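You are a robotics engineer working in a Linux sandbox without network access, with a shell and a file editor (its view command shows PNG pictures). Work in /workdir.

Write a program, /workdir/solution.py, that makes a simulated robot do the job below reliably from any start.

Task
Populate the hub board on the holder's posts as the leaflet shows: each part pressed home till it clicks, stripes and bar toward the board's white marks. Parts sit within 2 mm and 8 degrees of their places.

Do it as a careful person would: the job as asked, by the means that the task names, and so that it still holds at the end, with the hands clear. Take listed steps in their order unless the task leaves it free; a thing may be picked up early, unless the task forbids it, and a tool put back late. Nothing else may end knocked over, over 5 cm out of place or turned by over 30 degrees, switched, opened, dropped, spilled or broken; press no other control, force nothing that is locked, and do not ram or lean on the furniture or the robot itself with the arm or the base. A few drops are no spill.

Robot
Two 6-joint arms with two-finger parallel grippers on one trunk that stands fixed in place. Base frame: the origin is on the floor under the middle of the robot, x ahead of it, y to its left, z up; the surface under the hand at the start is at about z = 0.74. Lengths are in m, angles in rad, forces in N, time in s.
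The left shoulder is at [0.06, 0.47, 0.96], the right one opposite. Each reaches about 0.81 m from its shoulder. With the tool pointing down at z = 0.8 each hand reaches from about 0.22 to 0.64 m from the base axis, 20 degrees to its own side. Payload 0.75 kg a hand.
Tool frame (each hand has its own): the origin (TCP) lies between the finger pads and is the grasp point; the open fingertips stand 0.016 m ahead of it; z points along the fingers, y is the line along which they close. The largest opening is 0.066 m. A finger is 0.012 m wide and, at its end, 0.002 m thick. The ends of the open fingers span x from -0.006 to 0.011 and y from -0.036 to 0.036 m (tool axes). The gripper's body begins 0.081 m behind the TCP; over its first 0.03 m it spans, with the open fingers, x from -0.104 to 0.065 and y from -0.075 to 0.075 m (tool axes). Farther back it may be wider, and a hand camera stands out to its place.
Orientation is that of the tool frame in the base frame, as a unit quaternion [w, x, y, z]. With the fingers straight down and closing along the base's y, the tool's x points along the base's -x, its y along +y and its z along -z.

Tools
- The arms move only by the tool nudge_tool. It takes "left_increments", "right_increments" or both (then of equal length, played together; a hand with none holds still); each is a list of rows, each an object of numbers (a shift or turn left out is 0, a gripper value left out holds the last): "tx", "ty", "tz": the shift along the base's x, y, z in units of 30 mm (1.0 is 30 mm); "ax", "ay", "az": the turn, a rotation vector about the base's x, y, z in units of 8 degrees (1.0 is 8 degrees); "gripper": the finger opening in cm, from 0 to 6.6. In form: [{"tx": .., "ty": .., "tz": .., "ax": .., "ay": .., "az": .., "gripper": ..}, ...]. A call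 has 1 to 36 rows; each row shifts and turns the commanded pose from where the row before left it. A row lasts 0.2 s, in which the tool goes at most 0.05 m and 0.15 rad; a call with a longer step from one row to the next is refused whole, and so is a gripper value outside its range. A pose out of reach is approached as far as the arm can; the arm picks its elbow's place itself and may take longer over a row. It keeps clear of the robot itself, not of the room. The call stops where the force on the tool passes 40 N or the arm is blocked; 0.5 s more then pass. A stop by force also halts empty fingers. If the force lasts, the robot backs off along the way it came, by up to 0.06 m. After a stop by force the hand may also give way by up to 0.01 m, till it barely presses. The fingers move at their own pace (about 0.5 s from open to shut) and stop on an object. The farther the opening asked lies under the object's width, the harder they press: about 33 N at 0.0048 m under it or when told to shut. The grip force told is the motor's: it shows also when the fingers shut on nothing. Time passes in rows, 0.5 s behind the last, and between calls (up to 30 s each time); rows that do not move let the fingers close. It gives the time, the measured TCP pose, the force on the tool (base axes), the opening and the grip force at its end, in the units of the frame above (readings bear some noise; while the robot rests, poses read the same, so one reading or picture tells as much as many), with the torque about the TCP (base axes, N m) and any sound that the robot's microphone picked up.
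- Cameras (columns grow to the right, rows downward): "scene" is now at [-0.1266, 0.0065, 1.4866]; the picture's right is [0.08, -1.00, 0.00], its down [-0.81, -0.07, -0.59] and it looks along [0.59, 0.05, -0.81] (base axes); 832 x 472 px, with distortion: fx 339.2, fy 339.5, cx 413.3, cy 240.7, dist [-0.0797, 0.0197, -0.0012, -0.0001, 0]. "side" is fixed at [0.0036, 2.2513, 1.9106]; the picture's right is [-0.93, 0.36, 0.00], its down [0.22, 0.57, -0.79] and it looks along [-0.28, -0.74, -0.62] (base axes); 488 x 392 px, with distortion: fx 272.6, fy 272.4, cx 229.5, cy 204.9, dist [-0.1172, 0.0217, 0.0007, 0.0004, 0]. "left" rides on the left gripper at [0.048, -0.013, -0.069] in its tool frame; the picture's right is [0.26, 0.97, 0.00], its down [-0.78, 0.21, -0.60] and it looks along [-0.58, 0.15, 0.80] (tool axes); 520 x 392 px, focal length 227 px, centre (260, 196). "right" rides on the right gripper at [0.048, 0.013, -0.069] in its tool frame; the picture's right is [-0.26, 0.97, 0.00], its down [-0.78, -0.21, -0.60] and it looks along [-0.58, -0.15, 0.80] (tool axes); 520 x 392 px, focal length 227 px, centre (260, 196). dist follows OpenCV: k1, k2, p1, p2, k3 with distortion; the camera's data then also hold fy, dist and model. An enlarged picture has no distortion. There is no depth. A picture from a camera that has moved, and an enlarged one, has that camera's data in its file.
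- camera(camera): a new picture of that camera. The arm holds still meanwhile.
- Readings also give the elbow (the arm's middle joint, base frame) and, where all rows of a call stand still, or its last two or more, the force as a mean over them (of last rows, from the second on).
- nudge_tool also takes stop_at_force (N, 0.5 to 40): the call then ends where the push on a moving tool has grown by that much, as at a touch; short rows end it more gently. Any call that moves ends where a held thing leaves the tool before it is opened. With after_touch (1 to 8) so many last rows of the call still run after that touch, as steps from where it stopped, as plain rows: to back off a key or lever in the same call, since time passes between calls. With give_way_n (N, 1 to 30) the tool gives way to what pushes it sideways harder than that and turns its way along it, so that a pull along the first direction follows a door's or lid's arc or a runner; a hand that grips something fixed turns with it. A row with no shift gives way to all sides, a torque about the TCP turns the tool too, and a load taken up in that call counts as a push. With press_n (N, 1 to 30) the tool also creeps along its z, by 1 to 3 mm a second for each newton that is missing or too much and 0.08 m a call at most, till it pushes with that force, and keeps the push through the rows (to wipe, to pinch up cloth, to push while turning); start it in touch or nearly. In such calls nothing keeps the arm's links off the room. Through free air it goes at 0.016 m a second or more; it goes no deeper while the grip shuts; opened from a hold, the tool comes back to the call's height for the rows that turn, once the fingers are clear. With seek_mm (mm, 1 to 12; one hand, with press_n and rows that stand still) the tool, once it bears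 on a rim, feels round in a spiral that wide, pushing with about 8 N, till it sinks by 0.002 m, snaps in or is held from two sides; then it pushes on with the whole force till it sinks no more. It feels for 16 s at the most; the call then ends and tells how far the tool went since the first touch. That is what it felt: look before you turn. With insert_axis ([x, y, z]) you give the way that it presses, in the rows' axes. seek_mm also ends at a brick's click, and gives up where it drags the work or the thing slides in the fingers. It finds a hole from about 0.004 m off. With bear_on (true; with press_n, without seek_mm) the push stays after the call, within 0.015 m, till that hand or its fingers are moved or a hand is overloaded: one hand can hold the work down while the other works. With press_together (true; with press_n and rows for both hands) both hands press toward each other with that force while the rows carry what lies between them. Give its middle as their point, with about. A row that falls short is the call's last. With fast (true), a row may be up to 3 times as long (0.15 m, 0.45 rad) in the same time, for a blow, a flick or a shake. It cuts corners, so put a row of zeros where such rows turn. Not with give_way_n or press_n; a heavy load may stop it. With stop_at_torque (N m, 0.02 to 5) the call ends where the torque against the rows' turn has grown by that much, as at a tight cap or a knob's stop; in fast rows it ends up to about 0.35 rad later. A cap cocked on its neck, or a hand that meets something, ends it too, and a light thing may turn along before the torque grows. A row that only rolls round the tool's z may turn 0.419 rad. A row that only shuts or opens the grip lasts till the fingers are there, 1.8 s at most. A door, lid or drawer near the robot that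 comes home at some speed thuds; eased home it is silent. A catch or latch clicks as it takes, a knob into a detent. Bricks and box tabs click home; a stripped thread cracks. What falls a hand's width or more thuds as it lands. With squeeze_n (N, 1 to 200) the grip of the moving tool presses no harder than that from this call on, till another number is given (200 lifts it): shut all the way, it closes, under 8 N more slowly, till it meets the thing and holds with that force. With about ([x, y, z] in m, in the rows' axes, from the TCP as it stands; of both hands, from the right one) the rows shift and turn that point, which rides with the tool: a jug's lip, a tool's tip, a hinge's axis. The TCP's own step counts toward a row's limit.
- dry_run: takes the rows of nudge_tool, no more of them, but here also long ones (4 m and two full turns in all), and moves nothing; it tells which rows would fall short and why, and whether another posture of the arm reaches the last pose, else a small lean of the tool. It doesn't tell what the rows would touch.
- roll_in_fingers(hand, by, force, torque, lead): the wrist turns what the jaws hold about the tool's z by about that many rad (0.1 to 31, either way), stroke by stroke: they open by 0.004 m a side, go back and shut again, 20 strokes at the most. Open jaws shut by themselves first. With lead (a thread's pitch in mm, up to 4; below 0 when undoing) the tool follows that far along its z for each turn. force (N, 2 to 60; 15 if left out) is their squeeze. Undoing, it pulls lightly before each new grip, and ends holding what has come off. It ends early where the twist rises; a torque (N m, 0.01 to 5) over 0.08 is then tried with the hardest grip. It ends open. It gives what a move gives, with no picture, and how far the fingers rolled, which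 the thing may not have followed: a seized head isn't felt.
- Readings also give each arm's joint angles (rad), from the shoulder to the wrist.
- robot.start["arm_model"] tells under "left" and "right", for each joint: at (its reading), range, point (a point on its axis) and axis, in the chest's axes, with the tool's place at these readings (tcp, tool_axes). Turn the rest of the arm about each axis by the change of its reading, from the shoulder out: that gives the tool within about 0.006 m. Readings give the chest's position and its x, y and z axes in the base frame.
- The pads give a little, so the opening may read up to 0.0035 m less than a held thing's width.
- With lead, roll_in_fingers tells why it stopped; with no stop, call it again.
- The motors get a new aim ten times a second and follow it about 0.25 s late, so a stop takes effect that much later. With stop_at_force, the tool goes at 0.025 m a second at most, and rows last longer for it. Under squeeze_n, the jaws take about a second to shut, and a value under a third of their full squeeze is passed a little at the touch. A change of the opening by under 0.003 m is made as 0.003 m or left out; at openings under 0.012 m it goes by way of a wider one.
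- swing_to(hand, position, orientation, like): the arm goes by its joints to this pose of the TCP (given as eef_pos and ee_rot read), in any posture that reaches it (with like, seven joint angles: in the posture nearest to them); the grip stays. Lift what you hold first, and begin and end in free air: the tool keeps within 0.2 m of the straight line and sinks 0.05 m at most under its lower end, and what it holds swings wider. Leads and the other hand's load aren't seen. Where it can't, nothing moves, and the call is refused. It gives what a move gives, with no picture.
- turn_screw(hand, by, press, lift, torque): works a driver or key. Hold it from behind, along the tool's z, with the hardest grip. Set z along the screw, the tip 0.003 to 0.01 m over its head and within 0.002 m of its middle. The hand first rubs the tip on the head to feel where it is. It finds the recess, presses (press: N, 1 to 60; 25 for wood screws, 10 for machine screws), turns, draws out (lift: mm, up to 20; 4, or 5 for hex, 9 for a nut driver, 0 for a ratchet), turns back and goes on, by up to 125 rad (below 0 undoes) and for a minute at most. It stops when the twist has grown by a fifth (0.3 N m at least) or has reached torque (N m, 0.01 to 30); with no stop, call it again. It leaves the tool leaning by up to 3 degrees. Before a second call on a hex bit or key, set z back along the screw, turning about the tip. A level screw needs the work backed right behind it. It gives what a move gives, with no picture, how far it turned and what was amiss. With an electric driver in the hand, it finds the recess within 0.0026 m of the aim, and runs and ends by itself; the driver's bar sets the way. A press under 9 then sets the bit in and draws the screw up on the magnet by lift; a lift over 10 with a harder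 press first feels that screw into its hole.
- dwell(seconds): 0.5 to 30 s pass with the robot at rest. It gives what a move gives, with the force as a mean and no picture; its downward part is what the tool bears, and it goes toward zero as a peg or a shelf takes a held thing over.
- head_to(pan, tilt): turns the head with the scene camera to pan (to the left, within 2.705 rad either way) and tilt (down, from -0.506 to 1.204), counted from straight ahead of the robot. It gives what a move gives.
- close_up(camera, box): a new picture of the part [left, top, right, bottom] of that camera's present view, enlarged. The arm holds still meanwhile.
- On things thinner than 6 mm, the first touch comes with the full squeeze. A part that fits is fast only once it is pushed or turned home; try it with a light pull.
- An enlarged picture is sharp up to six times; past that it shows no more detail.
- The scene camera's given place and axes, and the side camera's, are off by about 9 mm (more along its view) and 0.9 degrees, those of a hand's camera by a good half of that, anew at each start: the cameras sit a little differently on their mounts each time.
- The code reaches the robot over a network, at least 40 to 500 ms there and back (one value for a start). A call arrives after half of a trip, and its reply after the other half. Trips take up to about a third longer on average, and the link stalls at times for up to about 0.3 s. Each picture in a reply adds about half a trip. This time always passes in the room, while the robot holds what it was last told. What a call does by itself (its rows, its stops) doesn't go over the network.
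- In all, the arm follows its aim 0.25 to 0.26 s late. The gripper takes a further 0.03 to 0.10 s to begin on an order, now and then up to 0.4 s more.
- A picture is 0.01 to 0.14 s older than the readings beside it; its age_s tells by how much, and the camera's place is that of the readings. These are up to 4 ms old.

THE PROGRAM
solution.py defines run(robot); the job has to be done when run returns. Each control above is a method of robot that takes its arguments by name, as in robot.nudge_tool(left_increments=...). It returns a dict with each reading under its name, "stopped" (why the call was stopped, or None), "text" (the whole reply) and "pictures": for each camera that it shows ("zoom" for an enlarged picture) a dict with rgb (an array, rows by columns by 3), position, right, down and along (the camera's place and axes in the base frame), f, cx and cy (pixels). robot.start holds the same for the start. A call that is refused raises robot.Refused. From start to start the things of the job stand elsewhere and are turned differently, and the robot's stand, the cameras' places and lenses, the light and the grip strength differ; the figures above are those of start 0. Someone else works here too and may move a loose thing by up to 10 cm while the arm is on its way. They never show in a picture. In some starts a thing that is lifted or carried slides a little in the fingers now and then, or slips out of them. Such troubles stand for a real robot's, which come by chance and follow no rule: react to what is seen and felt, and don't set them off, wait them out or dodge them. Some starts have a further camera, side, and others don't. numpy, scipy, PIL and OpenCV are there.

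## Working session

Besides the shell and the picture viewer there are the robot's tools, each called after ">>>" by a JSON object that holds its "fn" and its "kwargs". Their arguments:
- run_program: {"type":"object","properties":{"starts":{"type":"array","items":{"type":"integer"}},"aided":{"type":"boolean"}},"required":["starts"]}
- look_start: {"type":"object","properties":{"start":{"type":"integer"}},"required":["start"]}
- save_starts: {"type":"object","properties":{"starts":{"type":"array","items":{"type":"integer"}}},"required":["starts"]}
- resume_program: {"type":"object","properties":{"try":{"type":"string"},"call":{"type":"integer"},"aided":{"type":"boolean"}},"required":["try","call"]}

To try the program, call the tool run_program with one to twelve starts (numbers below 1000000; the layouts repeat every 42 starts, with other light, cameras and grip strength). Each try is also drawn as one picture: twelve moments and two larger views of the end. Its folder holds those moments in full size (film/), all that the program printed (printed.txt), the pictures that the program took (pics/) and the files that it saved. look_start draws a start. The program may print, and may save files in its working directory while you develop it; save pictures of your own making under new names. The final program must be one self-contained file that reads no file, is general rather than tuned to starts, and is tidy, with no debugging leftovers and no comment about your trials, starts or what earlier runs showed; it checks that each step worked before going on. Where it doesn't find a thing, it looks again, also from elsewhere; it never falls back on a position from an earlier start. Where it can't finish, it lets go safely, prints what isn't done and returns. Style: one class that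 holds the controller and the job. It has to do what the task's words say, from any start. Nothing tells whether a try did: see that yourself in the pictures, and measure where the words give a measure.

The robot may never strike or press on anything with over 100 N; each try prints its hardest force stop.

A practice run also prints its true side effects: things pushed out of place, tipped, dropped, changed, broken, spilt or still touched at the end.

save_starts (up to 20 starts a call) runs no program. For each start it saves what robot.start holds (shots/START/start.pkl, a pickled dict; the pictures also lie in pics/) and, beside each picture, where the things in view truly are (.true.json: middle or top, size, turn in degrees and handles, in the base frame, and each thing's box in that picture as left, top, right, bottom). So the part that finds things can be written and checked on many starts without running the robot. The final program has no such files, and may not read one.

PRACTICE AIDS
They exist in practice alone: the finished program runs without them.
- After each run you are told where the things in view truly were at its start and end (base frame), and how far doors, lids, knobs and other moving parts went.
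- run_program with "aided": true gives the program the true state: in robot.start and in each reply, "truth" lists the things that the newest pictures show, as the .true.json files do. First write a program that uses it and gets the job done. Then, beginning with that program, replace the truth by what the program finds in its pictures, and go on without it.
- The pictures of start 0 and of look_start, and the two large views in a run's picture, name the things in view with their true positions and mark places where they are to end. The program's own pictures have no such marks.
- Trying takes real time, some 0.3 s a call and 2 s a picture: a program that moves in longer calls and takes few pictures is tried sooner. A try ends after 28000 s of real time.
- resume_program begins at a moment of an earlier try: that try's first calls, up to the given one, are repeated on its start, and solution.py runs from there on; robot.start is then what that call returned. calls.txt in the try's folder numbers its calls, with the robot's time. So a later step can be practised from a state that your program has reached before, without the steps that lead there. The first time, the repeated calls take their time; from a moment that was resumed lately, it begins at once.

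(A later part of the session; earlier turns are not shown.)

View /workdir/runs/005_start0/pics/004_zoom.png

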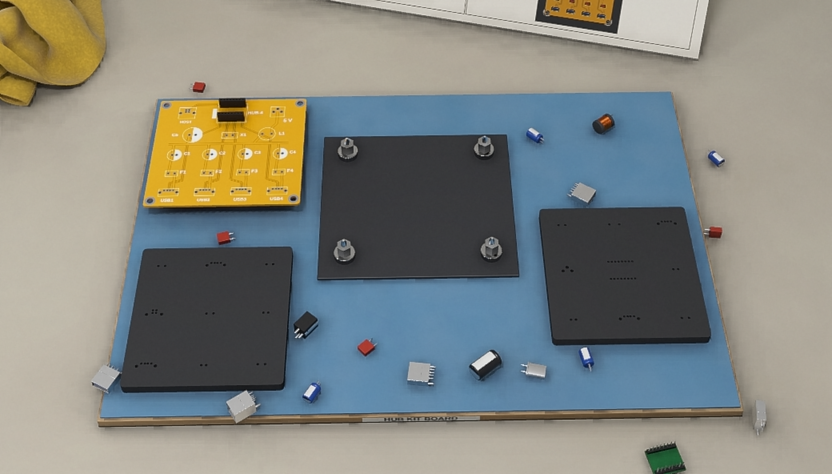

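View /workdir/runs/005_start0/pics/007_zoom.png

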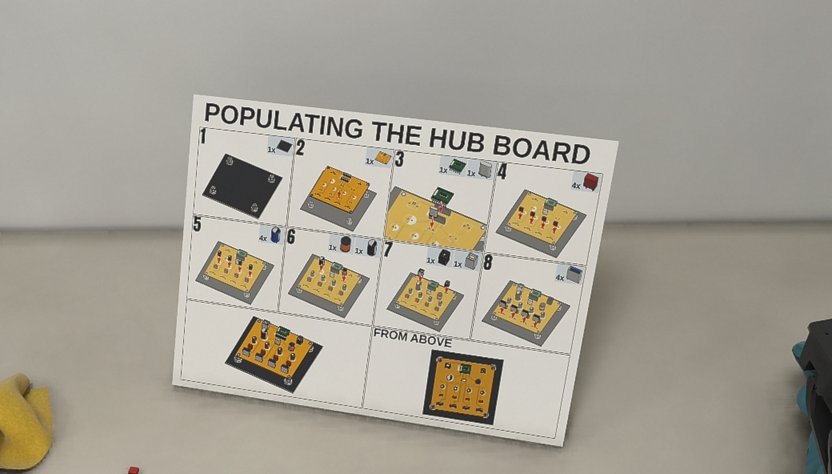

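View /workdir/runs/005_start0/pics/006_zoom.png

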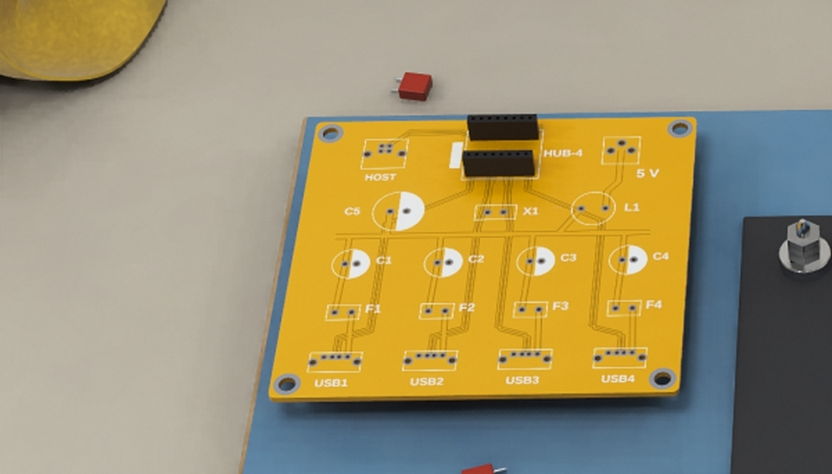

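View /workdir/runs/005_start0/film.png

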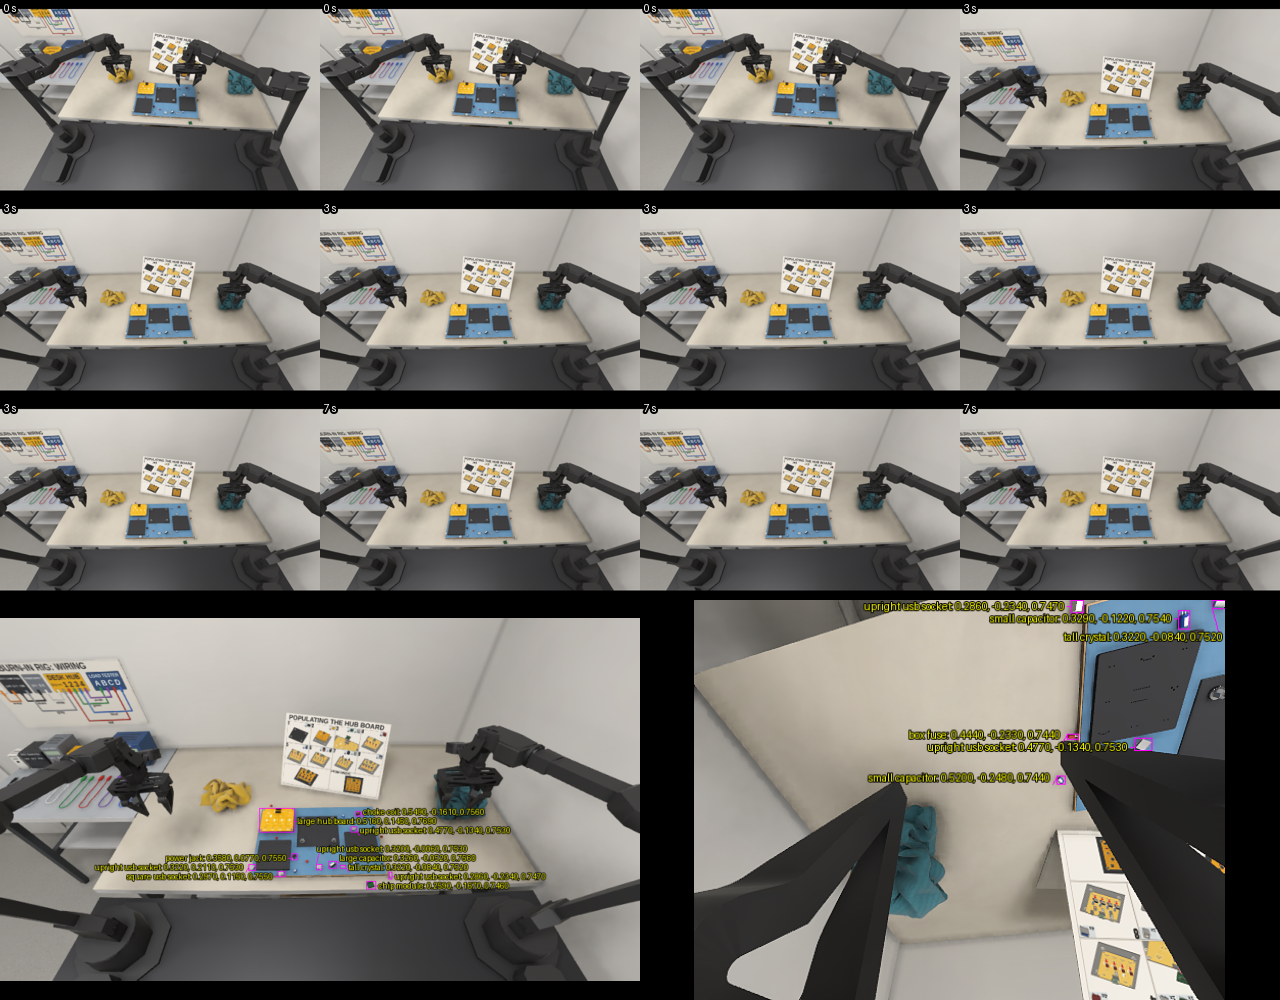

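```bash
cd /workdir; cat > tmp/dist.py <<'EOF'
import json,glob,collections,numpy as np
D=collections.defaultdict(list)
allp=[]
for s in list(range(44))+[84]:
    T={}
    for c in ['scene','right','left','side']:
        try: d=json.load(open(f'shots/{s}/pics/000_{c}.true.json'))
        except Exception as e: continue
        for t in d['things']: T[(t['name'],tuple(t['centre']))]=t
    b=[t for t in T.values() if t['name']=='large hub board'][0]['centre']
    for t in T.values():
        D[t['name']].append((t['tilt'],round(t['foot_top_z'][1]-t['foot_top_z'][0],3),t['foot_top_z'][0]))
        if max(t['size'])<0.03: allp.append((t['centre'][0],t['centre'][1],t['centre'][0]-b[0]+0.075,t['centre'][1]-b[1]+0.15))
for k,v in D.items():
    print(k,sorted(collections.Counter((a,b) for a,b,c in v).items()), sorted(collections.Counter(c for a,b,c in v).items()))
a=np.array(allp); print(a.min(0),a.max(0))
dl=np.hypot(a[:,0]-.06,a[:,1]-.47); dr=np.hypot(a[:,0]-.06,a[:,1]+.47)
print(np.percentile(np.minimum(dl,dr),[0,5,25,50,75,95,99,100]))
import cv2
im=np.full((700,900,3),255,np.uint8)
cv2.rectangle(im,(450-220,350-150),(450+220,350+150),(255,0,0))
for p in a: cv2.circle(im,(int(450-p[3]*1000),int(350-p[2]*1000)),2,(0,0,0),-1)
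cv2.imwrite('tmp/a.png',im)
EOF
python3 tmp/dist.py; cat shots/10/pics/000_scene.true.json | python3 -c "
import json,sys
for t in json.load(sys.stdin)['things']:
    if 'board' in t['name']: print(t)"
```

```text
{'name': 'large hub board', 'centre': [0.566, 0.195, 0.769], 'size': [0.12, 0.11, 0.01], 'yaw': -90.0, 'tilt': 0, 'foot_top_z': [0.764, 0.774], 'box': [288, 183, 337, 217]}
{'name': 'hub kit board', 'centre': [0.491, 0.045, 0.752], 'size': [0.44, 0.3, 0.024], 'yaw': -90.0, 'tilt': 0, 'foot_top_z': [0.74, 0.764], 'box': [279, 176, 464, 279]}
{'name': 'board holder', 'centre': [0.521, 0.045, 0.761], 'size': [0.15, 0.14, 0.022], 'yaw': -90.0, 'tilt': 0, 'foot_top_z': [0.75, 0.772], 'box': [341, 191, 400, 234]}Traceback (most recent call last):
  File "/workdir/tmp/dist.py", line 12, in <module>
    D[t['name']].append((t['tilt'],round(t['foot_top_z'][1]-t['foot_top_z'][0],3),t['foot_top_z'][0]))
                         ~^^^^^^^^
KeyError: 'tilt'
```

View /workdir/tmp/a.png

```text
The path /workdir/tmp/a.png does not exist. Please provide a valid path.
```

```bash
cd /workdir; sed -i "s/D\[t\['name'\]\].append/if 'tilt' not in t: print(t); continue\n        D[t['name']].append/" tmp/dist.py; python3 tmp/dist.py
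```

```text
{'name': 'yellow towel', 'centre': [0.711, 0.431, 0.762], 'corners': [[0.667, 0.53, 0.741], [0.667, 0.333, 0.743], [0.789, 0.339, 0.741], [0.763, 0.542, 0.747]], 'top_z': 0.807, 'own_corners': [[0.763, 0.542, 0.747], [0.667, 0.53, 0.741], [0.65, 0.473, 0.749], [0.789, 0.339, 0.741]], 'lies_open': 0.2, 'box': [54, 243, 86, 272]}
large hub board [((0, 0.01), 45)] [(0.764, 45)]
upright usb socket [((0, 0.018), 7), ((2, 0.019), 1), ((57, 0.021), 1), ((63, 0.018), 1), ((90, 0.006), 124), ((90, 0.014), 4), ((91, 0.007), 3), ((107, 0.011), 2), ((116, 0.022), 1), ((119, 0.021), 1), ((125, 0.022), 1), ((180, 0.018), 2)] [(0.738, 2), (0.74, 35), (0.75, 100), (0.754, 7), (0.755, 1), (0.758, 3)]
small capacitor [((0, 0.016), 2), ((90, 0.008), 46), ((90, 0.01), 91), ((90, 0.011), 1), ((90, 0.012), 2), ((112, 0.015), 1), ((117, 0.014), 1), ((180, 0.016), 1)] [(0.738, 2), (0.739, 20), (0.74, 26), (0.749, 73), (0.75, 22), (0.754, 1), (0.755, 1)]
square usb socket [((0, 0.019), 1), ((40, 0.022), 1), ((90, 0.011), 33), ((90, 0.012), 5), ((100, 0.014), 2), ((101, 0.015), 1), ((133, 0.021), 1), ((180, 0.019), 1)] [(0.737, 1), (0.74, 9), (0.75, 34), (0.754, 1)]
box fuse [((0, 0.013), 2), ((90, 0.004), 120), ((90, 0.008), 3), ((180, 0.013), 1)] [(0.74, 34), (0.75, 90), (0.755, 2)]
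large capacitor [((53, 0.027), 1), ((90, 0.012), 10), ((90, 0.014), 19), ((90, 0.017), 10), ((90, 0.018), 3), ((94, 0.015), 1)] [(0.736, 1), (0.737, 1), (0.738, 3), (0.739, 2), (0.74, 1), (0.747, 2), (0.748, 7), (0.749, 18), (0.75, 9)]
tall crystal [((90, 0.004), 2), ((92, 0.005), 38), ((95, 0.007), 1), ((112, 0.013), 1)] [(0.74, 5), (0.749, 2), (0.75, 35)]
power jack [((90, 0.01), 44), ((117, 0.017), 1)] [(0.74, 6), (0.75, 39)]
chip module [((0, 0.011), 34), ((0, 0.012), 4), ((6, 0.014), 1), ((180, 0.011), 6)] [(0.74, 6), (0.75, 35), (0.752, 4)]
choke coil [((0, 0.018), 2), ((90, 0.012), 9), ((90, 0.014), 13), ((90, 0.016), 2)] [(0.738, 1), (0.748, 1), (0.749, 13), (0.75, 9), (0.754, 2)]
hub kit board [((0, 0.024), 4)] [(0.74, 4)]
board holder [((0, 0.022), 3)] [(0.75, 3)]
[ 0.256 -0.381 -0.185 -0.286] [0.692 0.343 0.201 0.248]
[0.2674341  0.34969768 0.44015196 0.4921585  0.53933639 0.6531176
 0.70034171 0.72417677]
```

View /workdir/tmp/a.png

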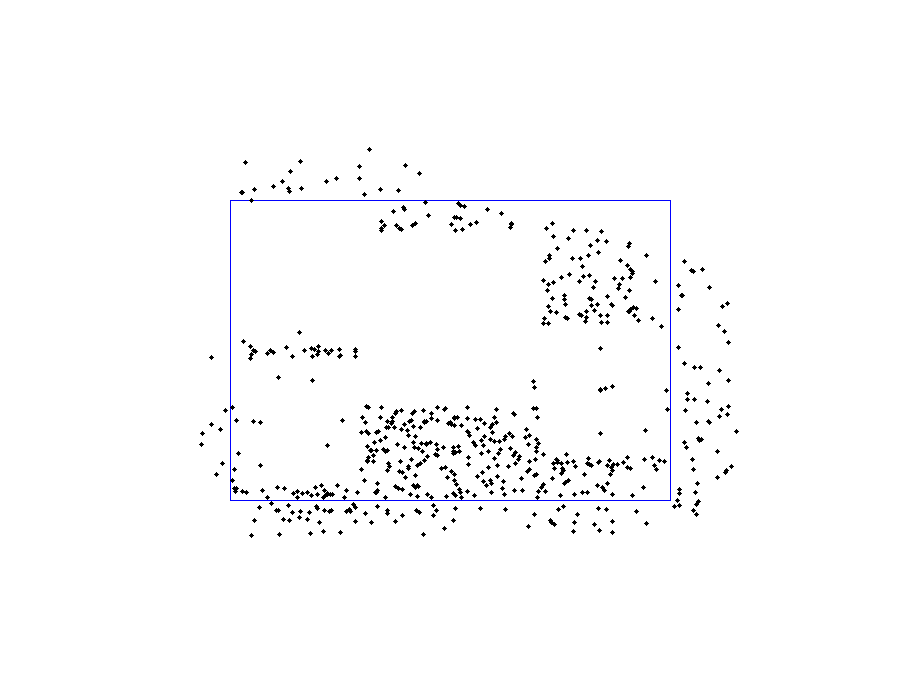

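View /workdir/runs/005_start0/pics/011_zoom.png

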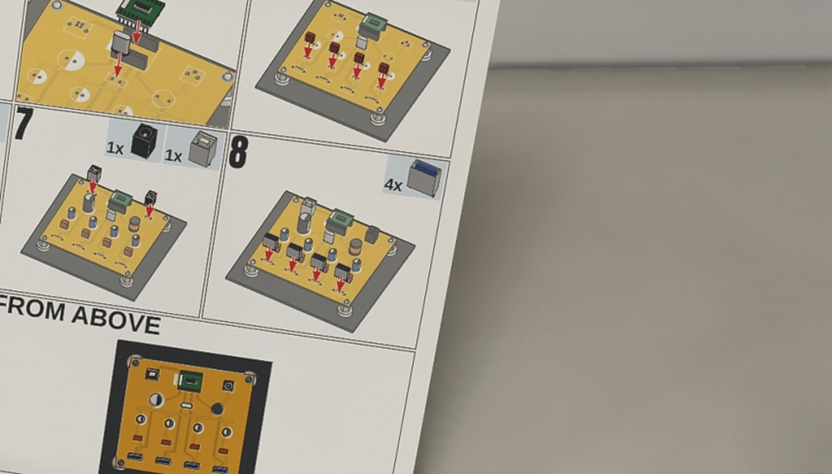

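```bash
cd /workdir; cat > solution.py <<'EOF'
import numpy as np, pickle, os, sys, time
from scipy.spatial.transform import Rotation as Rot
def Rq(q): return Rot.from_quat([q[1],q[2],q[3],q[0]]).as_matrix()
def tool(zdir, xhint):
    z=np.array(zdir,float); z/=np.linalg.norm(z)
    x=np.array(xhint,float); x-=z*(x@z); x/=np.linalg.norm(x)
    return np.c_[x,np.cross(z,x),z]
class C:
    def __init__(s,robot):
        s.robot=robot; s.r=robot.start
        s.cmd={h:(np.array(s.r[h+'_eef_pos']),Rq(s.r[h+'_ee_rot'])) for h in('left','right')}
    def go(s,h,p,R,grip=None,hold=2,**kw):
        p0,R0=s.cmd[h]; p=np.array(p,float)
        d=p-p0; w=Rot.from_matrix(R@R0.T).as_rotvec()
        n=int(max(1,np.ceil(max(np.linalg.norm(d)/0.03,np.linalg.norm(w)/0.12))))
        row=dict(zip(('tx','ty','tz','ax','ay','az'),map(float,np.r_[d/n/0.03,w/n/np.radians(8)])))
        if grip is not None: row['gripper']=grip
        s.r=s.robot.nudge_tool(**{h+'_increments':[row]*n+[{}]*hold},**kw)
        s.cmd[h]=(p,R)
        e=np.array(s.r[h+'_eef_pos'])-p; ew=Rot.from_matrix(Rq(s.r[h+'_ee_rot'])@R.T).as_rotvec()
        print(h,'t',s.r['t'],'err mm',np.round(e*1e3,1),'deg',np.round(np.degrees(ew),1),'F',s.r[h+'_force'],s.r['stopped'])
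def run(robot):
    print(os.getcwd(),sys.executable,os.listdir('.'),os.path.exists('/workdir/tmp'),os.cpu_count())
    c=C(robot)
    c.go('right',[0.55,-0.12,0.97],tool([0.9,0.1,-0.5],[0,0,1]),grip=6.6)
    p=robot.camera(camera='right')['pictures']['right']
    for box in ([0,0,260,196],[260,0,520,196],[130,98,390,294],[0,196,260,392],[260,196,520,392]):
        robot.close_up(camera='right',box=box)
    c.go('right',[0.58,-0.10,0.90],tool([0.9,0.1,-0.2],[0,0,1]),grip=6.6)
    p=robot.camera(camera='right')['pictures']['right']
    for box in ([130,0,260,98],[260,0,390,98],[130,98,260,196],[260,98,390,196],[130,196,260,294],[260,196,390,294]):
        robot.close_up(camera='right',box=box)
EOF
```

```text
(no output)
```

>>> {"fn": "run_program", "kwargs": {"starts": [0]}}

```text
start 0: the program ran to its end; ended at 10 s after 15 calls; force stops 0; side effects: none; picture: runs/006_start0/film.png
truly, at the start (base frame, m): large hub board middle [0.516, 0.145, 0.769], turned -90.0 degrees; upright usb socket middle [0.322, 0.211, 0.753], turned -118.0 degrees; small capacitor middle [0.329, -0.122, 0.754], turned 101.0 degrees; square usb socket middle [0.297, 0.115, 0.755], turned -147.0 degrees; box fuse middle [0.344, 0.031, 0.752], turned -138.0 degrees; small capacitor middle [0.536, -0.104, 0.754], turned -45.0 degrees; large capacitor middle [0.326, -0.052, 0.756], turned 38.0 degrees; upright usb socket middle [0.32, -0.006, 0.753], turned 173.0 degrees; tall crystal middle [0.322, -0.084, 0.752], turned -12.0 degrees; small capacitor middle [0.308, 0.068, 0.754], turned 59.0 degrees; upright usb socket middle [0.477, -0.134, 0.753], turned -34.0 degrees; power jack middle [0.358, 0.077, 0.755], turned 143.0 degrees; chip module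 middle [0.259, -0.167, 0.746], turned 103.0 degrees; small capacitor middle [0.52, -0.248, 0.744], turned -148.0 degrees; box fuse middle [0.441, 0.141, 0.752], turned -164.0 degrees; choke coil middle [0.549, -0.161, 0.756], turned 37.0 degrees
truly, at the end (base frame, m): large hub board middle [0.516, 0.145, 0.769], turned -90.0 degrees; upright usb socket middle [0.322, 0.211, 0.753], turned -118.0 degrees; box fuse middle [0.609, 0.183, 0.742], turned -11.0 degrees; square usb socket middle [0.297, 0.115, 0.755], turned -147.0 degrees; box fuse middle [0.344, 0.031, 0.752], turned -138.0 degrees; small capacitor middle [0.536, -0.104, 0.754], turned -45.0 degrees; large capacitor middle [0.326, -0.052, 0.756], turned 38.0 degrees; upright usb socket middle [0.32, -0.006, 0.753], turned 173.0 degrees; tall crystal middle [0.322, -0.084, 0.752], turned -12.0 degrees; upright usb socket middle [0.477, -0.134, 0.753], turned -34.0 degrees; box fuse middle [0.444, -0.233, 0.744], turned -1.0 degrees; power jack middle [0.358, 0.077, 0.755], turned 143.0 degrees; chip module middle [0.259, -0.167, 0.746], turned 103.0 degrees; small capacitor middle [0.52, -0.248, 0.744], turned -148.0 degrees; box fuse middle [0.441, 0.141, 0.752], turned -164.0 degrees; choke coil middle [0.549, -0.161, 0.756], turned 37.0 degrees
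right t 4.5 err mm [-64.1   5.7  18.2] deg [-27.2  -0.   44.7] F [-1.2, 0.3, 3.4] None
right t 7.6 err mm [-91.5 -13.1  85.2] deg [-35.2  13.6  40.7] F [-1.3, 2.1, 3.4] None
```

```bash
cd /workdir; cat > tmp/mont.py <<'EOF'
import sys,cv2,numpy as np
def mont(ims,cols,w=None,labels=None):
    if w: ims=[cv2.resize(i,(w,int(i.shape[0]*w/i.shape[1])),interpolation=cv2.INTER_AREA if w<i.shape[1] else cv2.INTER_CUBIC) for i in ims]
    H=max(i.shape[0] for i in ims); W=max(i.shape[1] for i in ims)
    rows=(len(ims)+cols-1)//cols
    out=np.zeros((rows*H,cols*W,3),np.uint8)
    for k,i in enumerate(ims):
        y,x=(k//cols)*H,(k%cols)*W
        out[y:y+i.shape[0],x:x+i.shape[1]]=i
        if labels: cv2.putText(out,labels[k],(x+3,y+14),0,0.45,(255,0,255),1)
    return out
if __name__=='__main__':
    cols=int(sys.argv[1]); w=int(sys.argv[2]); fs=sys.argv[3:]
    cv2.imwrite('/workdir/tmp/m.png',mont([cv2.imread(f) for f in fs],cols,w,[f.split('/')[-1][:-4] for f in fs]))
EOF
python3 tmp/mont.py 4 390 $(ls runs/006_start0/pics/*.png | tail -n +5); ls -la runs/006_start0; ps aux | head -20
```

```text
total 952
drwxr-xr-x 4 agent agent   4096 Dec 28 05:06 .
drwxr-xr-x 5 agent agent   4096 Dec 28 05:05 ..
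-rw-r--r-- 1 agent agent    262 Jan  1  1970 calls.txt
drwxr-xr-x 2 agent agent   4096 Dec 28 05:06 film
-rw-r--r-- 1 agent agent 944176 Jan  1  1970 film.png
drwxr-xr-x 2 agent agent   4096 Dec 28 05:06 pics
-rw-r--r-- 1 agent agent    335 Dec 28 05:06 printed.txt
-rw-r--r-- 1 agent agent   1895 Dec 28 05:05 solution.py
USER       PID %CPU %MEM    VSZ   RSS TTY      STAT START   TIME COMMAND
root         1  0.5  0.3  64944 12612 ?        S<Ll 04:58   0:02 /process_api --firecracker-init --addr 0.0.0.0:2024 --max-ws-buffer-size 32768 --block-local-connections --log-vsock-port 5002 --control-vsock-port 5001 --listen-vsock-port 2024 --tcp-readiness-only --auth-required
root         2  0.0  0.0      0     0 ?        S    04:58   0:00 [kthreadd]
root         3  0.0  0.0      0     0 ?        S    04:58   0:00 [pool_workqueue_release]
root         4  0.0  0.0      0     0 ?        I<   04:58   0:00 [kworker/R-rcu_gp]
root         5  0.0  0.0      0     0 ?        I<   04:58   0:00 [kworker/R-sync_wq]
root         6  0.0  0.0      0     0 ?        I<   04:58   0:00 [kworker/R-kvfree_rcu_reclaim]
root         7  0.0  0.0      0     0 ?        I<   04:58   0:00 [kworker/R-slub_flushwq]
root         8  0.0  0.0      0     0 ?        I<   04:58   0:00 [kworker/R-netns]
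root        10  0.0  0.0      0     0 ?        I<   04:58   0:00 [kworker/0:0H-kblockd]
root        11  0.0  0.0      0     0 ?        I    04:58   0:00 [kworker/0:1-mm_percpu_wq]
root        12  0.0  0.0      0     0 ?        I    04:58   0:00 [kworker/u8:0-ext4-rsv-conversion]
root        13  0.0  0.0      0     0 ?        I<   04:58   0:00 [kworker/R-mm_percpu_wq]
root        14  0.0  0.0      0     0 ?        S    04:58   0:00 [ksoftirqd/0]
root        15  0.0  0.0      0     0 ?        I    04:58   0:00 [rcu_preempt]
root        16  0.0  0.0      0     0 ?        S    04:58   0:00 [rcu_exp_par_gp_kthread_worker/0]
root        17  0.0  0.0      0     0 ?        S    04:58   0:00 [rcu_exp_gp_kthread_worker]
root        18  0.0  0.0      0     0 ?        S    04:58   0:00 [migration/0]
root        19  0.0  0.0      0     0 ?        I<   04:58   0:00 [kworker/R-vmap_drain]
root        20  0.0  0.0      0     0 ?        I<   04:58   0:00 [kworker/R-vmap_drain_helpers]
```

View /workdir/tmp/m.png

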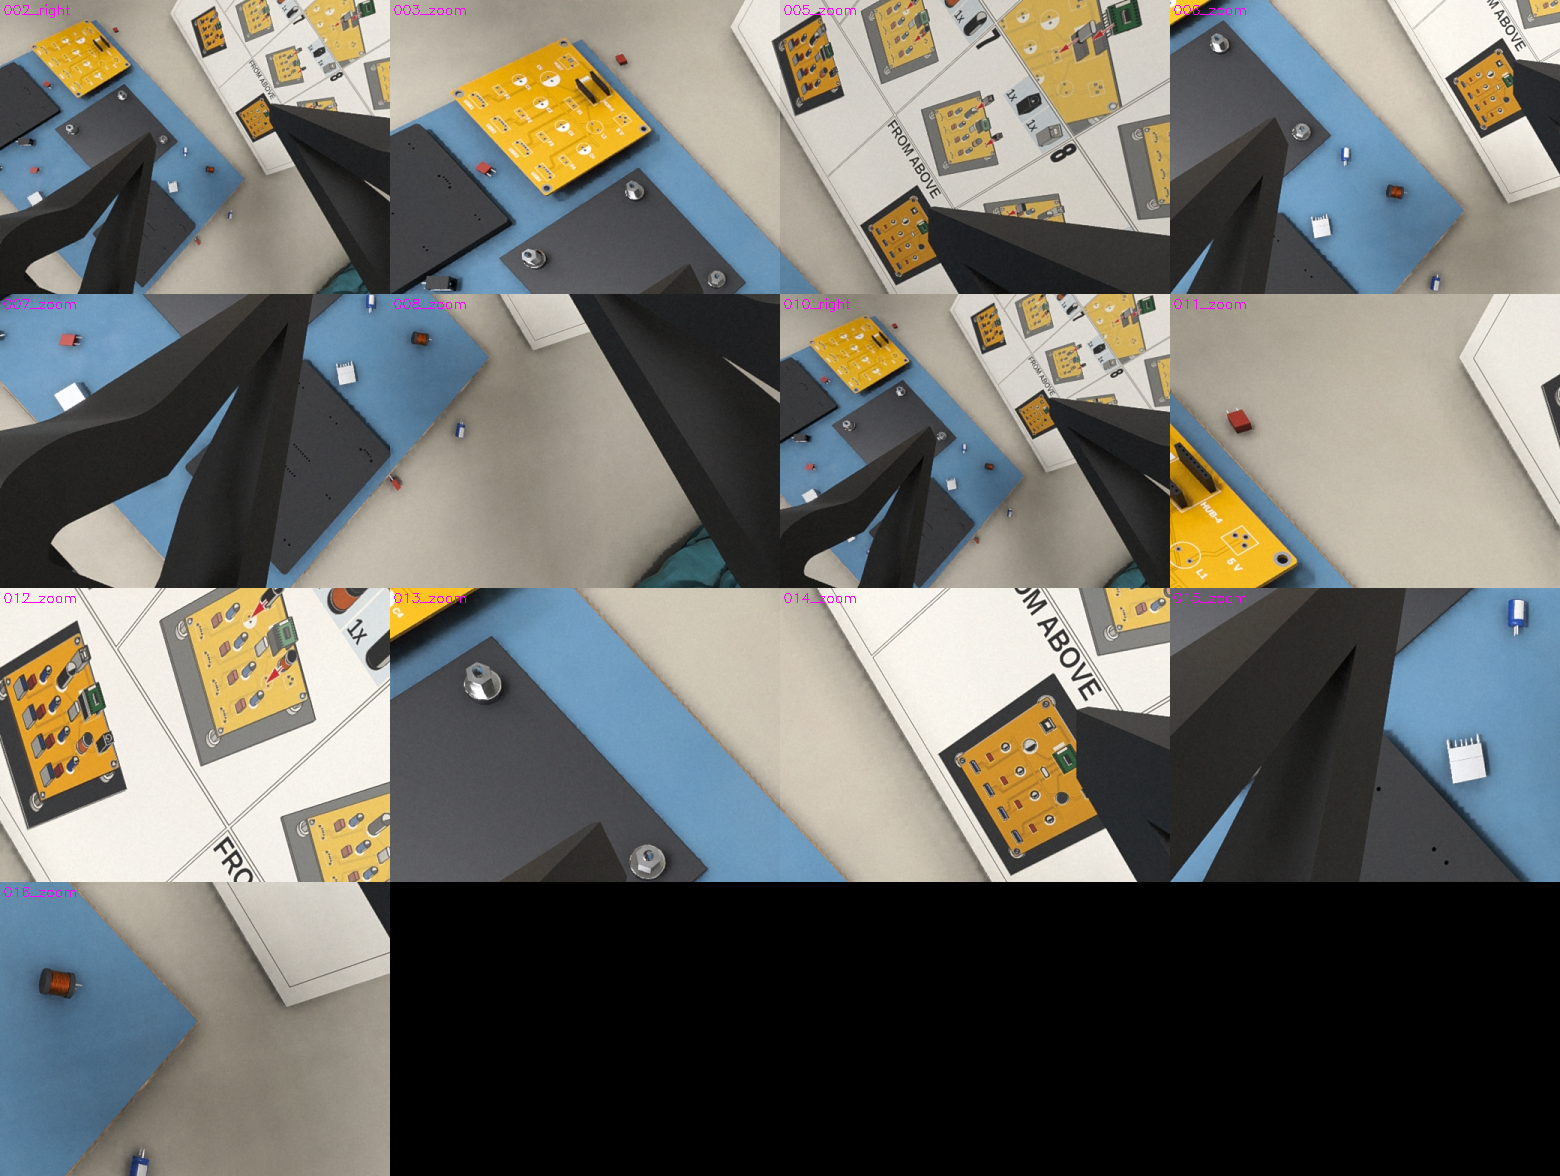

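```bash
cd /workdir; mkdir -p dev; cat > dev/lib.py <<'EOF'
import numpy as np, pickle, os, sys, time, json, cv2
from scipy.spatial.transform import Rotation as Rot
np.set_printoptions(precision=4,suppress=True,linewidth=160)
def Rq(q): return Rot.from_quat([q[1],q[2],q[3],q[0]]).as_matrix()
def rv(w): return Rot.from_rotvec(w).as_matrix()
def lg(R): return Rot.from_matrix(R).as_rotvec()
def Rx(a): return rv([a,0,0])
def Ry(a): return rv([0,a,0])
def Rz(a): return rv([0,0,a])
def unit(v): v=np.array(v,float); return v/np.linalg.norm(v)
def tool(zdir, xhint):
    z=unit(zdir); x=np.array(xhint,float); x=unit(x-z*(x@z))
    return np.c_[x,np.cross(z,x),z]
SH={'left':np.array([0.06,0.47,0.96]),'right':np.array([0.06,-0.47,0.96])}
SG={'left':np.array([-1,1,1,-1,1,-1.]),'right':np.ones(6)}
L1,L2,L3,OFF=0.3058,0.3000,0.1997,0.1961
LO=np.array([-3.054,-1.815,0.035,-3.054,-1.8326,-3.054]); HI=np.array([3.054,1.2217,3.107,3.054,2.199,3.054])
def fk(h,q):
    q=np.array(q)*SG[h]
    A=Rz(q[0]); e=SH[h]+A@Ry(q[1]+OFF)@[0,0,L1]
    B=A@Ry(q[1]+q[2]); w=e+B@[0,0,L2]
    R=B@Rz(q[3])@Ry(q[4])@Rz(q[5])
    return w+L3*R[:,2],R
def ik(h,p,R):
    w=np.array(p)-L3*R[:,2]-SH[h]; d=np.linalg.norm(w)
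    if d>L1+L2-0.002: return None
    q1=np.arctan2(w[1],w[0]); r=np.hypot(w[0],w[1]); th=np.arctan2(r,w[2])
    a=np.arccos((L1*L1+d*d-L2*L2)/(2*L1*d)); b=np.arccos((L2*L2+d*d-L1*L1)/(2*L2*d))
    q2=th-a-OFF; q3=th+b-q2
    M=(Rz(q1)@Ry(q2+q3)).T@R
    q5=np.arccos(np.clip(M[2,2],-1,1)); q4=np.arctan2(M[1,2],M[0,2]); q6=np.arctan2(M[2,1],-M[2,0])
    q=np.array([q1,q2,q3,q4,q5,q6])*SG[h]
    if (q<LO).any() or (q>HI).any(): return None
    return q
CAMP={'left':np.array([0.048,-0.013,-0.069]),'right':np.array([0.048,0.013,-0.069])}
def camR(h):
    s=1 if h=='left' else -1
    return tool([-0.58,0.15*s,0.80],[0.26*s,0.97,0])
def proj(p,X):
    d=np.array(X)-p['position']; z=d@p['along']
    return np.stack([p['cx']+p['f']*(d@p['right'])/z, p['cy']+p['f']*(d@p['down'])/z],-1)
def loadpic(fn):
    d=json.load(open(fn.replace('.png','.json'))); d={k:(np.array(v) if isinstance(v,list) else v) for k,v in d.items()}
    d['rgb']=cv2.imread(fn)[:,:,::-1].copy(); return d
class C:
    def __init__(s,robot):
        s.robot=robot; s.r=robot.start
        s.cmd={h:s.pose(h) for h in('left','right')}
    def pose(s,h): return np.array(s.r[h+'_eef_pos']),Rq(s.r[h+'_ee_rot'])
    def q(s,h): return np.array(s.r[h+'_joint angles'])[[0,1,3,4,5,6]]
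    def rows(s,h,poses):
        p0,R0=s.cmd[h]; out=[]
        for p,R in poses:
            out.append(dict(zip(('tx','ty','tz','ax','ay','az'),map(float,np.r_[(p-p0)/0.03,lg(R@R0.T)/np.radians(8)])))); p0,R0=p,R
        s.cmd[h]=(p0,R0); return out
    def go(s,h,p,R,grip=None,hold=2,step=0.03,quiet=False,**kw):
        p0,R0=s.cmd[h]; p=np.array(p,float)
        q0=ik(h,p0,R0); q1=ik(h,p,R)
        if q1 is None: print('UNREACHABLE',h,p); return False
        if q0 is None: q0=s.q(h)
        for n in range(1,200):
            P=[]
            for t in np.arange(1,n+1)/n:
                q=q0+(q1-q0)*t; pp,RR=fk(h,q); pl=p0+(p-p0)*t
                P.append((pl if ik(h,pl,RR) is not None else pp,RR))
            A=[(p0,R0)]+P
            if all(np.linalg.norm(a[0]-b[0])<=step and np.linalg.norm(lg(a[1]@b[1].T))<0.14 for a,b in zip(A,A[1:])): break
        rows=s.rows(h,P)+[{} for _ in range(hold)]
        if grip is not None: rows[0]['gripper']=grip
        for i in range(0,len(rows),36):
            s.r=s.robot.nudge_tool(**{h+'_increments':rows[i:i+36]},**kw)
        if not quiet: s.rep(h)
        return True
    def rep(s,h):
        p,R=s.cmd[h]; pm,Rm=s.pose(h)
        print(h,'t',s.r['t'],'p',pm,'err mm',np.round((pm-p)*1e3,1),'deg',np.round(np.degrees(lg(Rm@R.T)),1),'F',s.r[h+'_force'],'gap',s.r[h+'_finger_gap'],s.r[h+'_grip_force'],s.r['stopped'] or '',{k:v for k,v in s.r.items() if 'sound' in k or 'hear' in k} or '')
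    def lookpose(s,h,target,dist,along,xh,px=(260,110)):
        # tool pose so that target is seen at pixel px from direction 'along'
        Rc=camR(h); ray=Rc@unit([(px[0]-260)/227.4,(px[1]-196)/227.4,1])
        A=tool(ray,[1,0,0]); B=tool(along,xh); R=B@A.T
        return np.array(target)-dist*unit(along)-R@CAMP[h],R
    def zoom(s,cam,u,v,z):
        W,H=(832,472) if cam=='scene' else (520,392)
        w,hh=W/z/2,H/z/2
        u=np.clip(u,w,W-w); v=np.clip(v,hh,H-hh)
        r=s.robot.close_up(camera=cam,box=[float(x) for x in(u-w,v-hh,u+w,v+hh)]); s.last=r
        return r['pictures']['zoom']
    def pic(s,cam):
        r=s.robot.camera(camera=cam); s.last=r; return r['pictures'][cam]
if __name__=='__main__':
    for st in (0,1,2):
        d=pickle.load(open(f'/workdir/shots/{st}/start.pkl','rb'))
        for h in SH:
            m=d['arm_model'][h]; q=np.array(m['at'])[[0,1,3,4,5,6]]
            p,R=fk(h,q); print(p-m['tcp'],lg(R@np.array(m['tool_axes'])), ik(h,p,R)-q)
            pic=d['pictures'][h]; Rt=Rq(d[h+'_ee_rot'])
            print(Rt.T@(pic['position']-d[h+'_eef_pos']),Rt.T@pic['right'],Rt.T@pic['along'],pic['f'],pic['cx'],pic['rgb'].shape)
        print({k:v for k,v in d['pictures']['scene'].items() if k!='rgb'},d['pictures']['scene']['rgb'].shape)
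EOF
python3 dev/lib.py; python3 - <<'EOF'
import pickle,numpy as np
for s in list(range(44)):
    d=pickle.load(open(f'/workdir/shots/{s}/start.pkl','rb'))
    P=d['pictures']
    print(s,d['chest position'],d['head pan, tilt'],P['scene']['position'],P['scene']['f'],P['scene']['rgb'].shape,P['left']['f'],P['right']['f'],P['left']['rgb'].shape,'side' in P, np.round(d['left_eef_pos'],2),np.round(d['right_eef_pos'],2))
EOF
```

```text
[-0.      0.      0.9599] [ 0.0001  0.0009 -0.0007] [ 0.  0.  0. -0. -0.  0.]
[ 0.0476 -0.0127 -0.0694] [0.2552 0.9669 0.0002] [-0.5771  0.1521  0.8024] 227.4 260.0 (392, 520, 3)
[-0.0001  0.      0.9601] [0.0001 0.0007 0.0008] [ 0.  0. -0. -0.  0. -0.]
[ 0.0479  0.0135 -0.0692] [-0.2569  0.9665 -0.0016] [-0.5772 -0.1521  0.8023] 227.4 260.0 (392, 520, 3)
{'position': array([-0.1266,  0.0065,  1.4866]), 'right': array([ 0.0809, -0.9967,  0.    ]), 'down': array([-0.8059, -0.0654, -0.5884]), 'along': array([ 0.5865,  0.0476, -0.8086]), 'f': 339.2, 'cx': 413.3, 'cy': 240.7, 'fy': 339.5, 'dist': array([-0.0797,  0.0197, -0.0012, -0.0001,  0.    ]), 'model': 'radial', 'age_s': 0.036} (472, 832, 3)
[-0.0001  0.      0.96  ] [-0.0001  0.0007 -0.0007] [ 0. -0.  0.  0. -0.  0.]
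[ 0.0478 -0.0121 -0.0694] [0.2558 0.9668 0.0002] [-0.5763  0.1524  0.8029] 227.4 260.0 (392, 520, 3)
[-0.0001 -0.      0.9599] [-0.0001  0.0008  0.0009] [ 0.  0. -0. -0.  0.  0.]
[ 0.0488  0.0125 -0.0691] [-0.2562  0.9667  0.0009] [-0.5763 -0.1535  0.8027] 227.4 260.0 (392, 520, 3)
{'position': array([-0.1301,  0.0372,  1.4926]), 'right': array([ 0.4355, -0.9002,  0.    ]), 'down': array([-0.6873, -0.3325, -0.6458]), 'along': array([ 0.5813,  0.2813, -0.7635]), 'f': 361.5, 'cx': 413.3, 'cy': 240.7, 'fy': 361.8, 'dist': array([-0.0797,  0.0197, -0.0012, -0.0001,  0.    ]), 'model': 'radial', 'age_s': 0.047} (472, 832, 3)
[-0.0001 -0.      0.9599] [-0.      0.0009 -0.0007] [ 0.  0.  0.  0. -0. -0.]
[ 0.0474 -0.0128 -0.0688] [ 0.2557  0.9667 -0.0002] [-0.5765  0.1527  0.8027] 227.4 260.0 (392, 520, 3)
[-0.0001  0.      0.96  ] [-0.      0.0008  0.0008] [-0. -0.  0. -0. -0.  0.]
[ 0.0478  0.0136 -0.0691] [-0.2565  0.9666 -0.0014] [-0.5765 -0.1519  0.8029] 227.4 260.0 (392, 520, 3)
{'position': array([-0.126 ,  0.0006,  1.487 ]), 'right': array([ 0.0075, -1.    ,  0.    ]), 'down': array([-0.8056, -0.006 , -0.5925]), 'along': array([ 0.5925,  0.0044, -0.8056]), 'f': 402.7, 'cx': 413.3, 'cy': 240.7, 'fy': 403.1, 'dist': array([-0.0797,  0.0197, -0.0012, -0.0001,  0.    ]), 'model': 'radial', 'age_s': 0.023} (472, 832, 3)
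0 [-0.0001, 0.0, 0.96] [0.08, 0.942] [-0.1266  0.0065  1.4866] 339.2 (472, 832, 3) 227.4 227.4 (392, 520, 3) True [0.4  0.25 1.  ] [ 0.34 -0.1   1.02]
1 [-0.0002, -0.0, 0.9599] [0.45, 0.869] [-0.1301  0.0372  1.4926] 361.5 (472, 832, 3) 227.4 227.4 (392, 520, 3) True [0.38 0.18 0.99] [ 0.35 -0.07  1.04]
2 [-0.0001, -0.0001, 0.96] [0.007, 0.937] [-1.260e-01  6.000e-04  1.487e+00] 402.7 (472, 832, 3) 227.4 227.4 (392, 520, 3) True [0.43 0.29 1.  ] [ 0.35 -0.07  1.02]
3 [0.0, -0.0, 0.9602] [0.026, 1.028] [-0.1326  0.0019  1.4799] 417.5 (472, 832, 3) 227.4 227.4 (392, 520, 3) True [0.41 0.28 1.05] [ 0.34 -0.08  1.03]
4 [-0.0002, 0.0001, 0.96] [-0.175, 0.806] [-0.1192 -0.0156  1.4981] 401.9 (472, 832, 3) 227.4 227.4 (392, 520, 3) True [0.37 0.27 1.08] [ 0.35 -0.04  0.99]
5 [0.0, -0.0001, 0.9599] [0.283, 0.833] [-0.1228  0.0245  1.4959] 359.3 (472, 832, 3) 227.4 227.4 (392, 520, 3) True [0.34 0.25 1.08] [ 0.28 -0.08  1.06]
6 [0.0, 0.0001, 0.9601] [-0.042, 0.979] [-0.129  -0.0033  1.4837] 392.3 (472, 832, 3) 227.4 227.4 (392, 520, 3) True [0.31 0.28 1.08] [ 0.35 -0.05  1.01]
7 [-0.0001, 0.0001, 0.9601] [-0.548, 0.93] [-0.1375 -0.0425  1.4876] 320.9 (472, 832, 3) 227.4 227.4 (392, 520, 3) True [0.27 0.09 1.08] [ 0.39 -0.29  0.99]
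8 [0.0, -0.0001, 0.9599] [0.209, 0.99] [-0.1313  0.016   1.4828] 312.9 (472, 832, 3) 227.4 227.4 (392, 520, 3) True [0.27 0.11 1.06] [ 0.32 -0.14  1.01]
9 [0.0002, -0.0, 0.96] [0.192, 1.082] [-0.1379  0.0134  1.4761] 383.9 (472, 832, 3) 227.4 227.4 (392, 520, 3) True [0.32 0.15 1.06] [ 0.33 -0.12  1.03]
10 [0.0001, -0.0, 0.96] [-0.086, 0.934] [-0.126  -0.0071  1.4873] 372.3 (472, 832, 3) 227.4 227.4 (392, 520, 3) True [0.32 0.15 1.04] [ 0.28 -0.07  1.06]
11 [-0.0001, 0.0, 0.9601] [0.227, 0.826] [-0.1211  0.0198  1.4965] 428.4 (472, 832, 3) 227.4 227.4 (392, 520, 3) True [0.37 0.2  1.02] [ 0.28 -0.05  1.08]
12 [-0.0001, -0.0002, 0.9599] [0.119, 0.942] [-0.1269  0.0096  1.4865] 343.1 (472, 832, 3) 227.4 227.4 (392, 520, 3) True [0.32 0.15 1.03] [ 0.33 -0.12  0.99]
13 [-0.0001, 0.0001, 0.9601] [0.07, 1.042] [-0.1338  0.005   1.4788] 418.8 (472, 832, 3) 227.4 227.4 (392, 520, 3) True [0.34 0.09 1.02] [ 0.36 -0.22  1.03]
14 [0.0001, -0.0, 0.9599] [0.134, 0.787] [-0.1175  0.0122  1.4998] 396.2 (472, 832, 3) 227.4 227.4 (392, 520, 3) True [0.34 0.25 1.04] [ 0.34 -0.08  0.99]
15 [-0.0001, -0.0001, 0.9599] [0.091, 0.911] [-0.1246  0.0074  1.4891] 318.5 (472, 832, 3) 227.4 227.4 (392, 520, 3) True [0.32 0.15 1.02] [ 0.33 -0.12  1.01]
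16 [0.0001, 0.0, 0.9598] [-0.075, 1.087] [-0.1372 -0.0053  1.4756] 389.5 (472, 832, 3) 227.4 227.4 (392, 520, 3) True [0.34 0.24 1.04] [ 0.34 -0.09  0.99]
17 [0.0, 0.0, 0.96] [0.298, 0.939] [-0.1297  0.0238  1.4868] 335.3 (472, 832, 3) 227.4 227.4 (392, 520, 3) True [0.33 0.13 1.04] [ 0.27 -0.11  1.07]
18 [0.0002, 0.0, 0.9601] [-0.063, 0.963] [-0.128  -0.0051  1.4849] 376.6 (472, 832, 3) 227.4 227.4 (392, 520, 3) True [0.45 0.32 1.03] [ 0.28 -0.08  1.06]
19 [0.0001, 0.0001, 0.9599] [0.367, 1.108] [-0.1433  0.0245  1.4742] 329.6 (472, 832, 3) 227.4 227.4 (392, 520, 3) True [0.27 0.11 1.07] [ 0.32 -0.14  0.99]
20 [0.0001, 0.0, 0.9602] [-0.059, 1.035] [-0.1333 -0.0045  1.4794] 377.4 (472, 832, 3) 227.4 227.4 (392, 520, 3) True [0.37 0.19 1.02] [ 0.34 -0.08  1.01]
21 [0.0, 0.0001, 0.9601] [-0.206, 0.967] [-0.1297 -0.0162  1.4846] 346.2 (472, 832, 3) 227.4 227.4 (392, 520, 3) True [0.33 0.12 1.  ] [ 0.31 -0.17  1.05]
22 [-0.0001, -0.0, 0.9599] [-0.426, 1.126] [-0.1462 -0.0276  1.473 ] 323.0 (472, 832, 3) 227.4 227.4 (392, 520, 3) True [0.27 0.11 1.07] [ 0.31 -0.16  1.04]
23 [-0.0001, -0.0002, 0.96] [0.162, 1.086] [-0.1379  0.0113  1.4757] 357.7 (472, 832, 3) 227.4 227.4 (392, 520, 3) True [0.31 0.17 1.06] [ 0.34 -0.08  1.02]
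24 [-0.0, 0.0001, 0.96] [0.267, 1.002] [-0.1333  0.0202  1.4818] 403.5 (472, 832, 3) 227.4 227.4 (392, 520, 3) True [0.33 0.13 1.02] [ 0.37 -0.2   0.99]
25 [0.0, 0.0, 0.9599] [-0.182, 1.07] [-0.1369 -0.0129  1.4768] 417.4 (472, 832, 3) 227.4 227.4 (392, 520, 3) True [0.33 0.12 1.04] [ 0.32 -0.15  1.06]
26 [-0.0002, 0.0001, 0.96] [0.194, 0.874] [-0.1235  0.0164  1.4922] 396.1 (472, 832, 3) 227.4 227.4 (392, 520, 3) True [0.36 0.21 1.04] [ 0.34 -0.08  1.02]
27 [-0.0, -0.0001, 0.9599] [0.225, 0.946] [-0.1286  0.018   1.4862] 351.4 (472, 832, 3) 227.4 227.4 (392, 520, 3) True [0.44 0.37 1.02] [ 0.28 -0.07  1.08]
28 [-0.0001, -0.0001, 0.9599] [-0.375, 1.07] [-0.1407 -0.0261  1.4768] 393.9 (472, 832, 3) 227.4 227.4 (392, 520, 3) True [0.33 0.13 0.99] [ 0.34 -0.11  0.99]
29 [-0.0, 0.0001, 0.96] [0.01, 0.787] [-1.1680e-01  1.0000e-03  1.4998e+00] 378.6 (472, 832, 3) 227.4 227.4 (392, 520, 3) True [0.37 0.26 1.04] [ 0.28 -0.07  1.08]
30 [-0.0, 0.0, 0.9602] [-0.187, 0.986] [-0.1308 -0.0144  1.4831] 358.8 (472, 832, 3) 227.4 227.4 (392, 520, 3) True [0.35 0.22 1.  ] [ 0.28 -0.04  1.07]
31 [-0.0001, 0.0002, 0.9602] [0.48, 0.85] [-0.1301  0.0398  1.4943] 361.5 (472, 832, 3) 227.4 227.4 (392, 520, 3) True [0.34 0.24 1.09] [ 0.28 -0.08  1.06]
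32 [-0.0, 0.0001, 0.96] [0.26, 0.785] [-0.1196  0.0233  1.5001] 403.1 (472, 832, 3) 227.4 227.4 (392, 520, 3) True [0.38 0.18 0.98] [ 0.35 -0.07  1.02]
33 [-0.0001, -0.0001, 0.9599] [0.113, 0.873] [-0.1223  0.0096  1.4922] 368.4 (472, 832, 3) 227.4 227.4 (392, 520, 3) True [0.33 0.13 1.05] [ 0.34 -0.09  1.  ]
34 [-0.0, -0.0001, 0.9598] [-0.147, 0.82] [-0.1196 -0.0129  1.4968] 329.8 (472, 832, 3) 227.4 227.4 (392, 520, 3) True [0.34 0.24 1.07] [ 0.35 -0.04  0.98]
35 [0.0001, -0.0, 0.9602] [0.297, 0.834] [-0.1233  0.0256  1.4957] 342.5 (472, 832, 3) 227.4 227.4 (392, 520, 3) True [0.41 0.43 0.98] [ 0.35 -0.01  0.96]
36 [-0.0003, 0.0, 0.9598] [0.014, 0.956] [-1.2730e-01  1.0000e-03  1.4855e+00] 388.4 (472, 832, 3) 227.4 227.4 (392, 520, 3) True [0.28 0.08 1.07] [ 0.27 -0.11  1.07]
37 [0.0, -0.0, 0.9601] [-0.082, 0.864] [-0.1216 -0.0071  1.493 ] 431.3 (472, 832, 3) 227.4 227.4 (392, 520, 3) True [0.37 0.19 1.01] [ 0.27 -0.09  1.08]
38 [0.0001, 0.0, 0.96] [-0.173, 0.846] [-0.1214 -0.015   1.4946] 379.2 (472, 832, 3) 227.4 227.4 (392, 520, 3) True [0.34 0.1  1.  ] [ 0.31 -0.16  1.07]
39 [-0.0001, -0.0001, 0.96] [0.335, 0.876] [-0.1267  0.0279  1.4921] 348.2 (472, 832, 3) 227.4 227.4 (392, 520, 3) True [0.26 0.12 1.09] [ 0.28 -0.09  1.05]
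40 [0.0001, 0.0001, 0.9602] [0.26, 0.885] [-0.1254  0.0217  1.4914] 349.7 (472, 832, 3) 227.4 227.4 (392, 520, 3) True [0.4  0.22 0.99] [ 0.33 -0.12  1.03]
41 [0.0001, -0.0, 0.96] [-0.445, 1.14] [-0.1476 -0.0283  1.4721] 330.0 (472, 832, 3) 227.4 227.4 (392, 520, 3) True [0.28 0.05 1.08] [ 0.35 -0.23  1.08]
42 [0.0001, -0.0002, 0.9603] [0.265, 0.972] [-0.1312  0.0207  1.4842] 316.9 (472, 832, 3) 227.4 227.4 (392, 520, 3) True [0.32 0.15 1.06] [ 0.33 -0.13  1.03]
43 [-0.0, 0.0001, 0.9599] [-0.009, 1.096] [-1.347e-01 -7.000e-04  1.469e+00] 429.7 (472, 832, 3) 227.4 227.4 (392, 520, 3) True [0.34 0.24 1.05] [ 0.28 -0.07  1.05]
```

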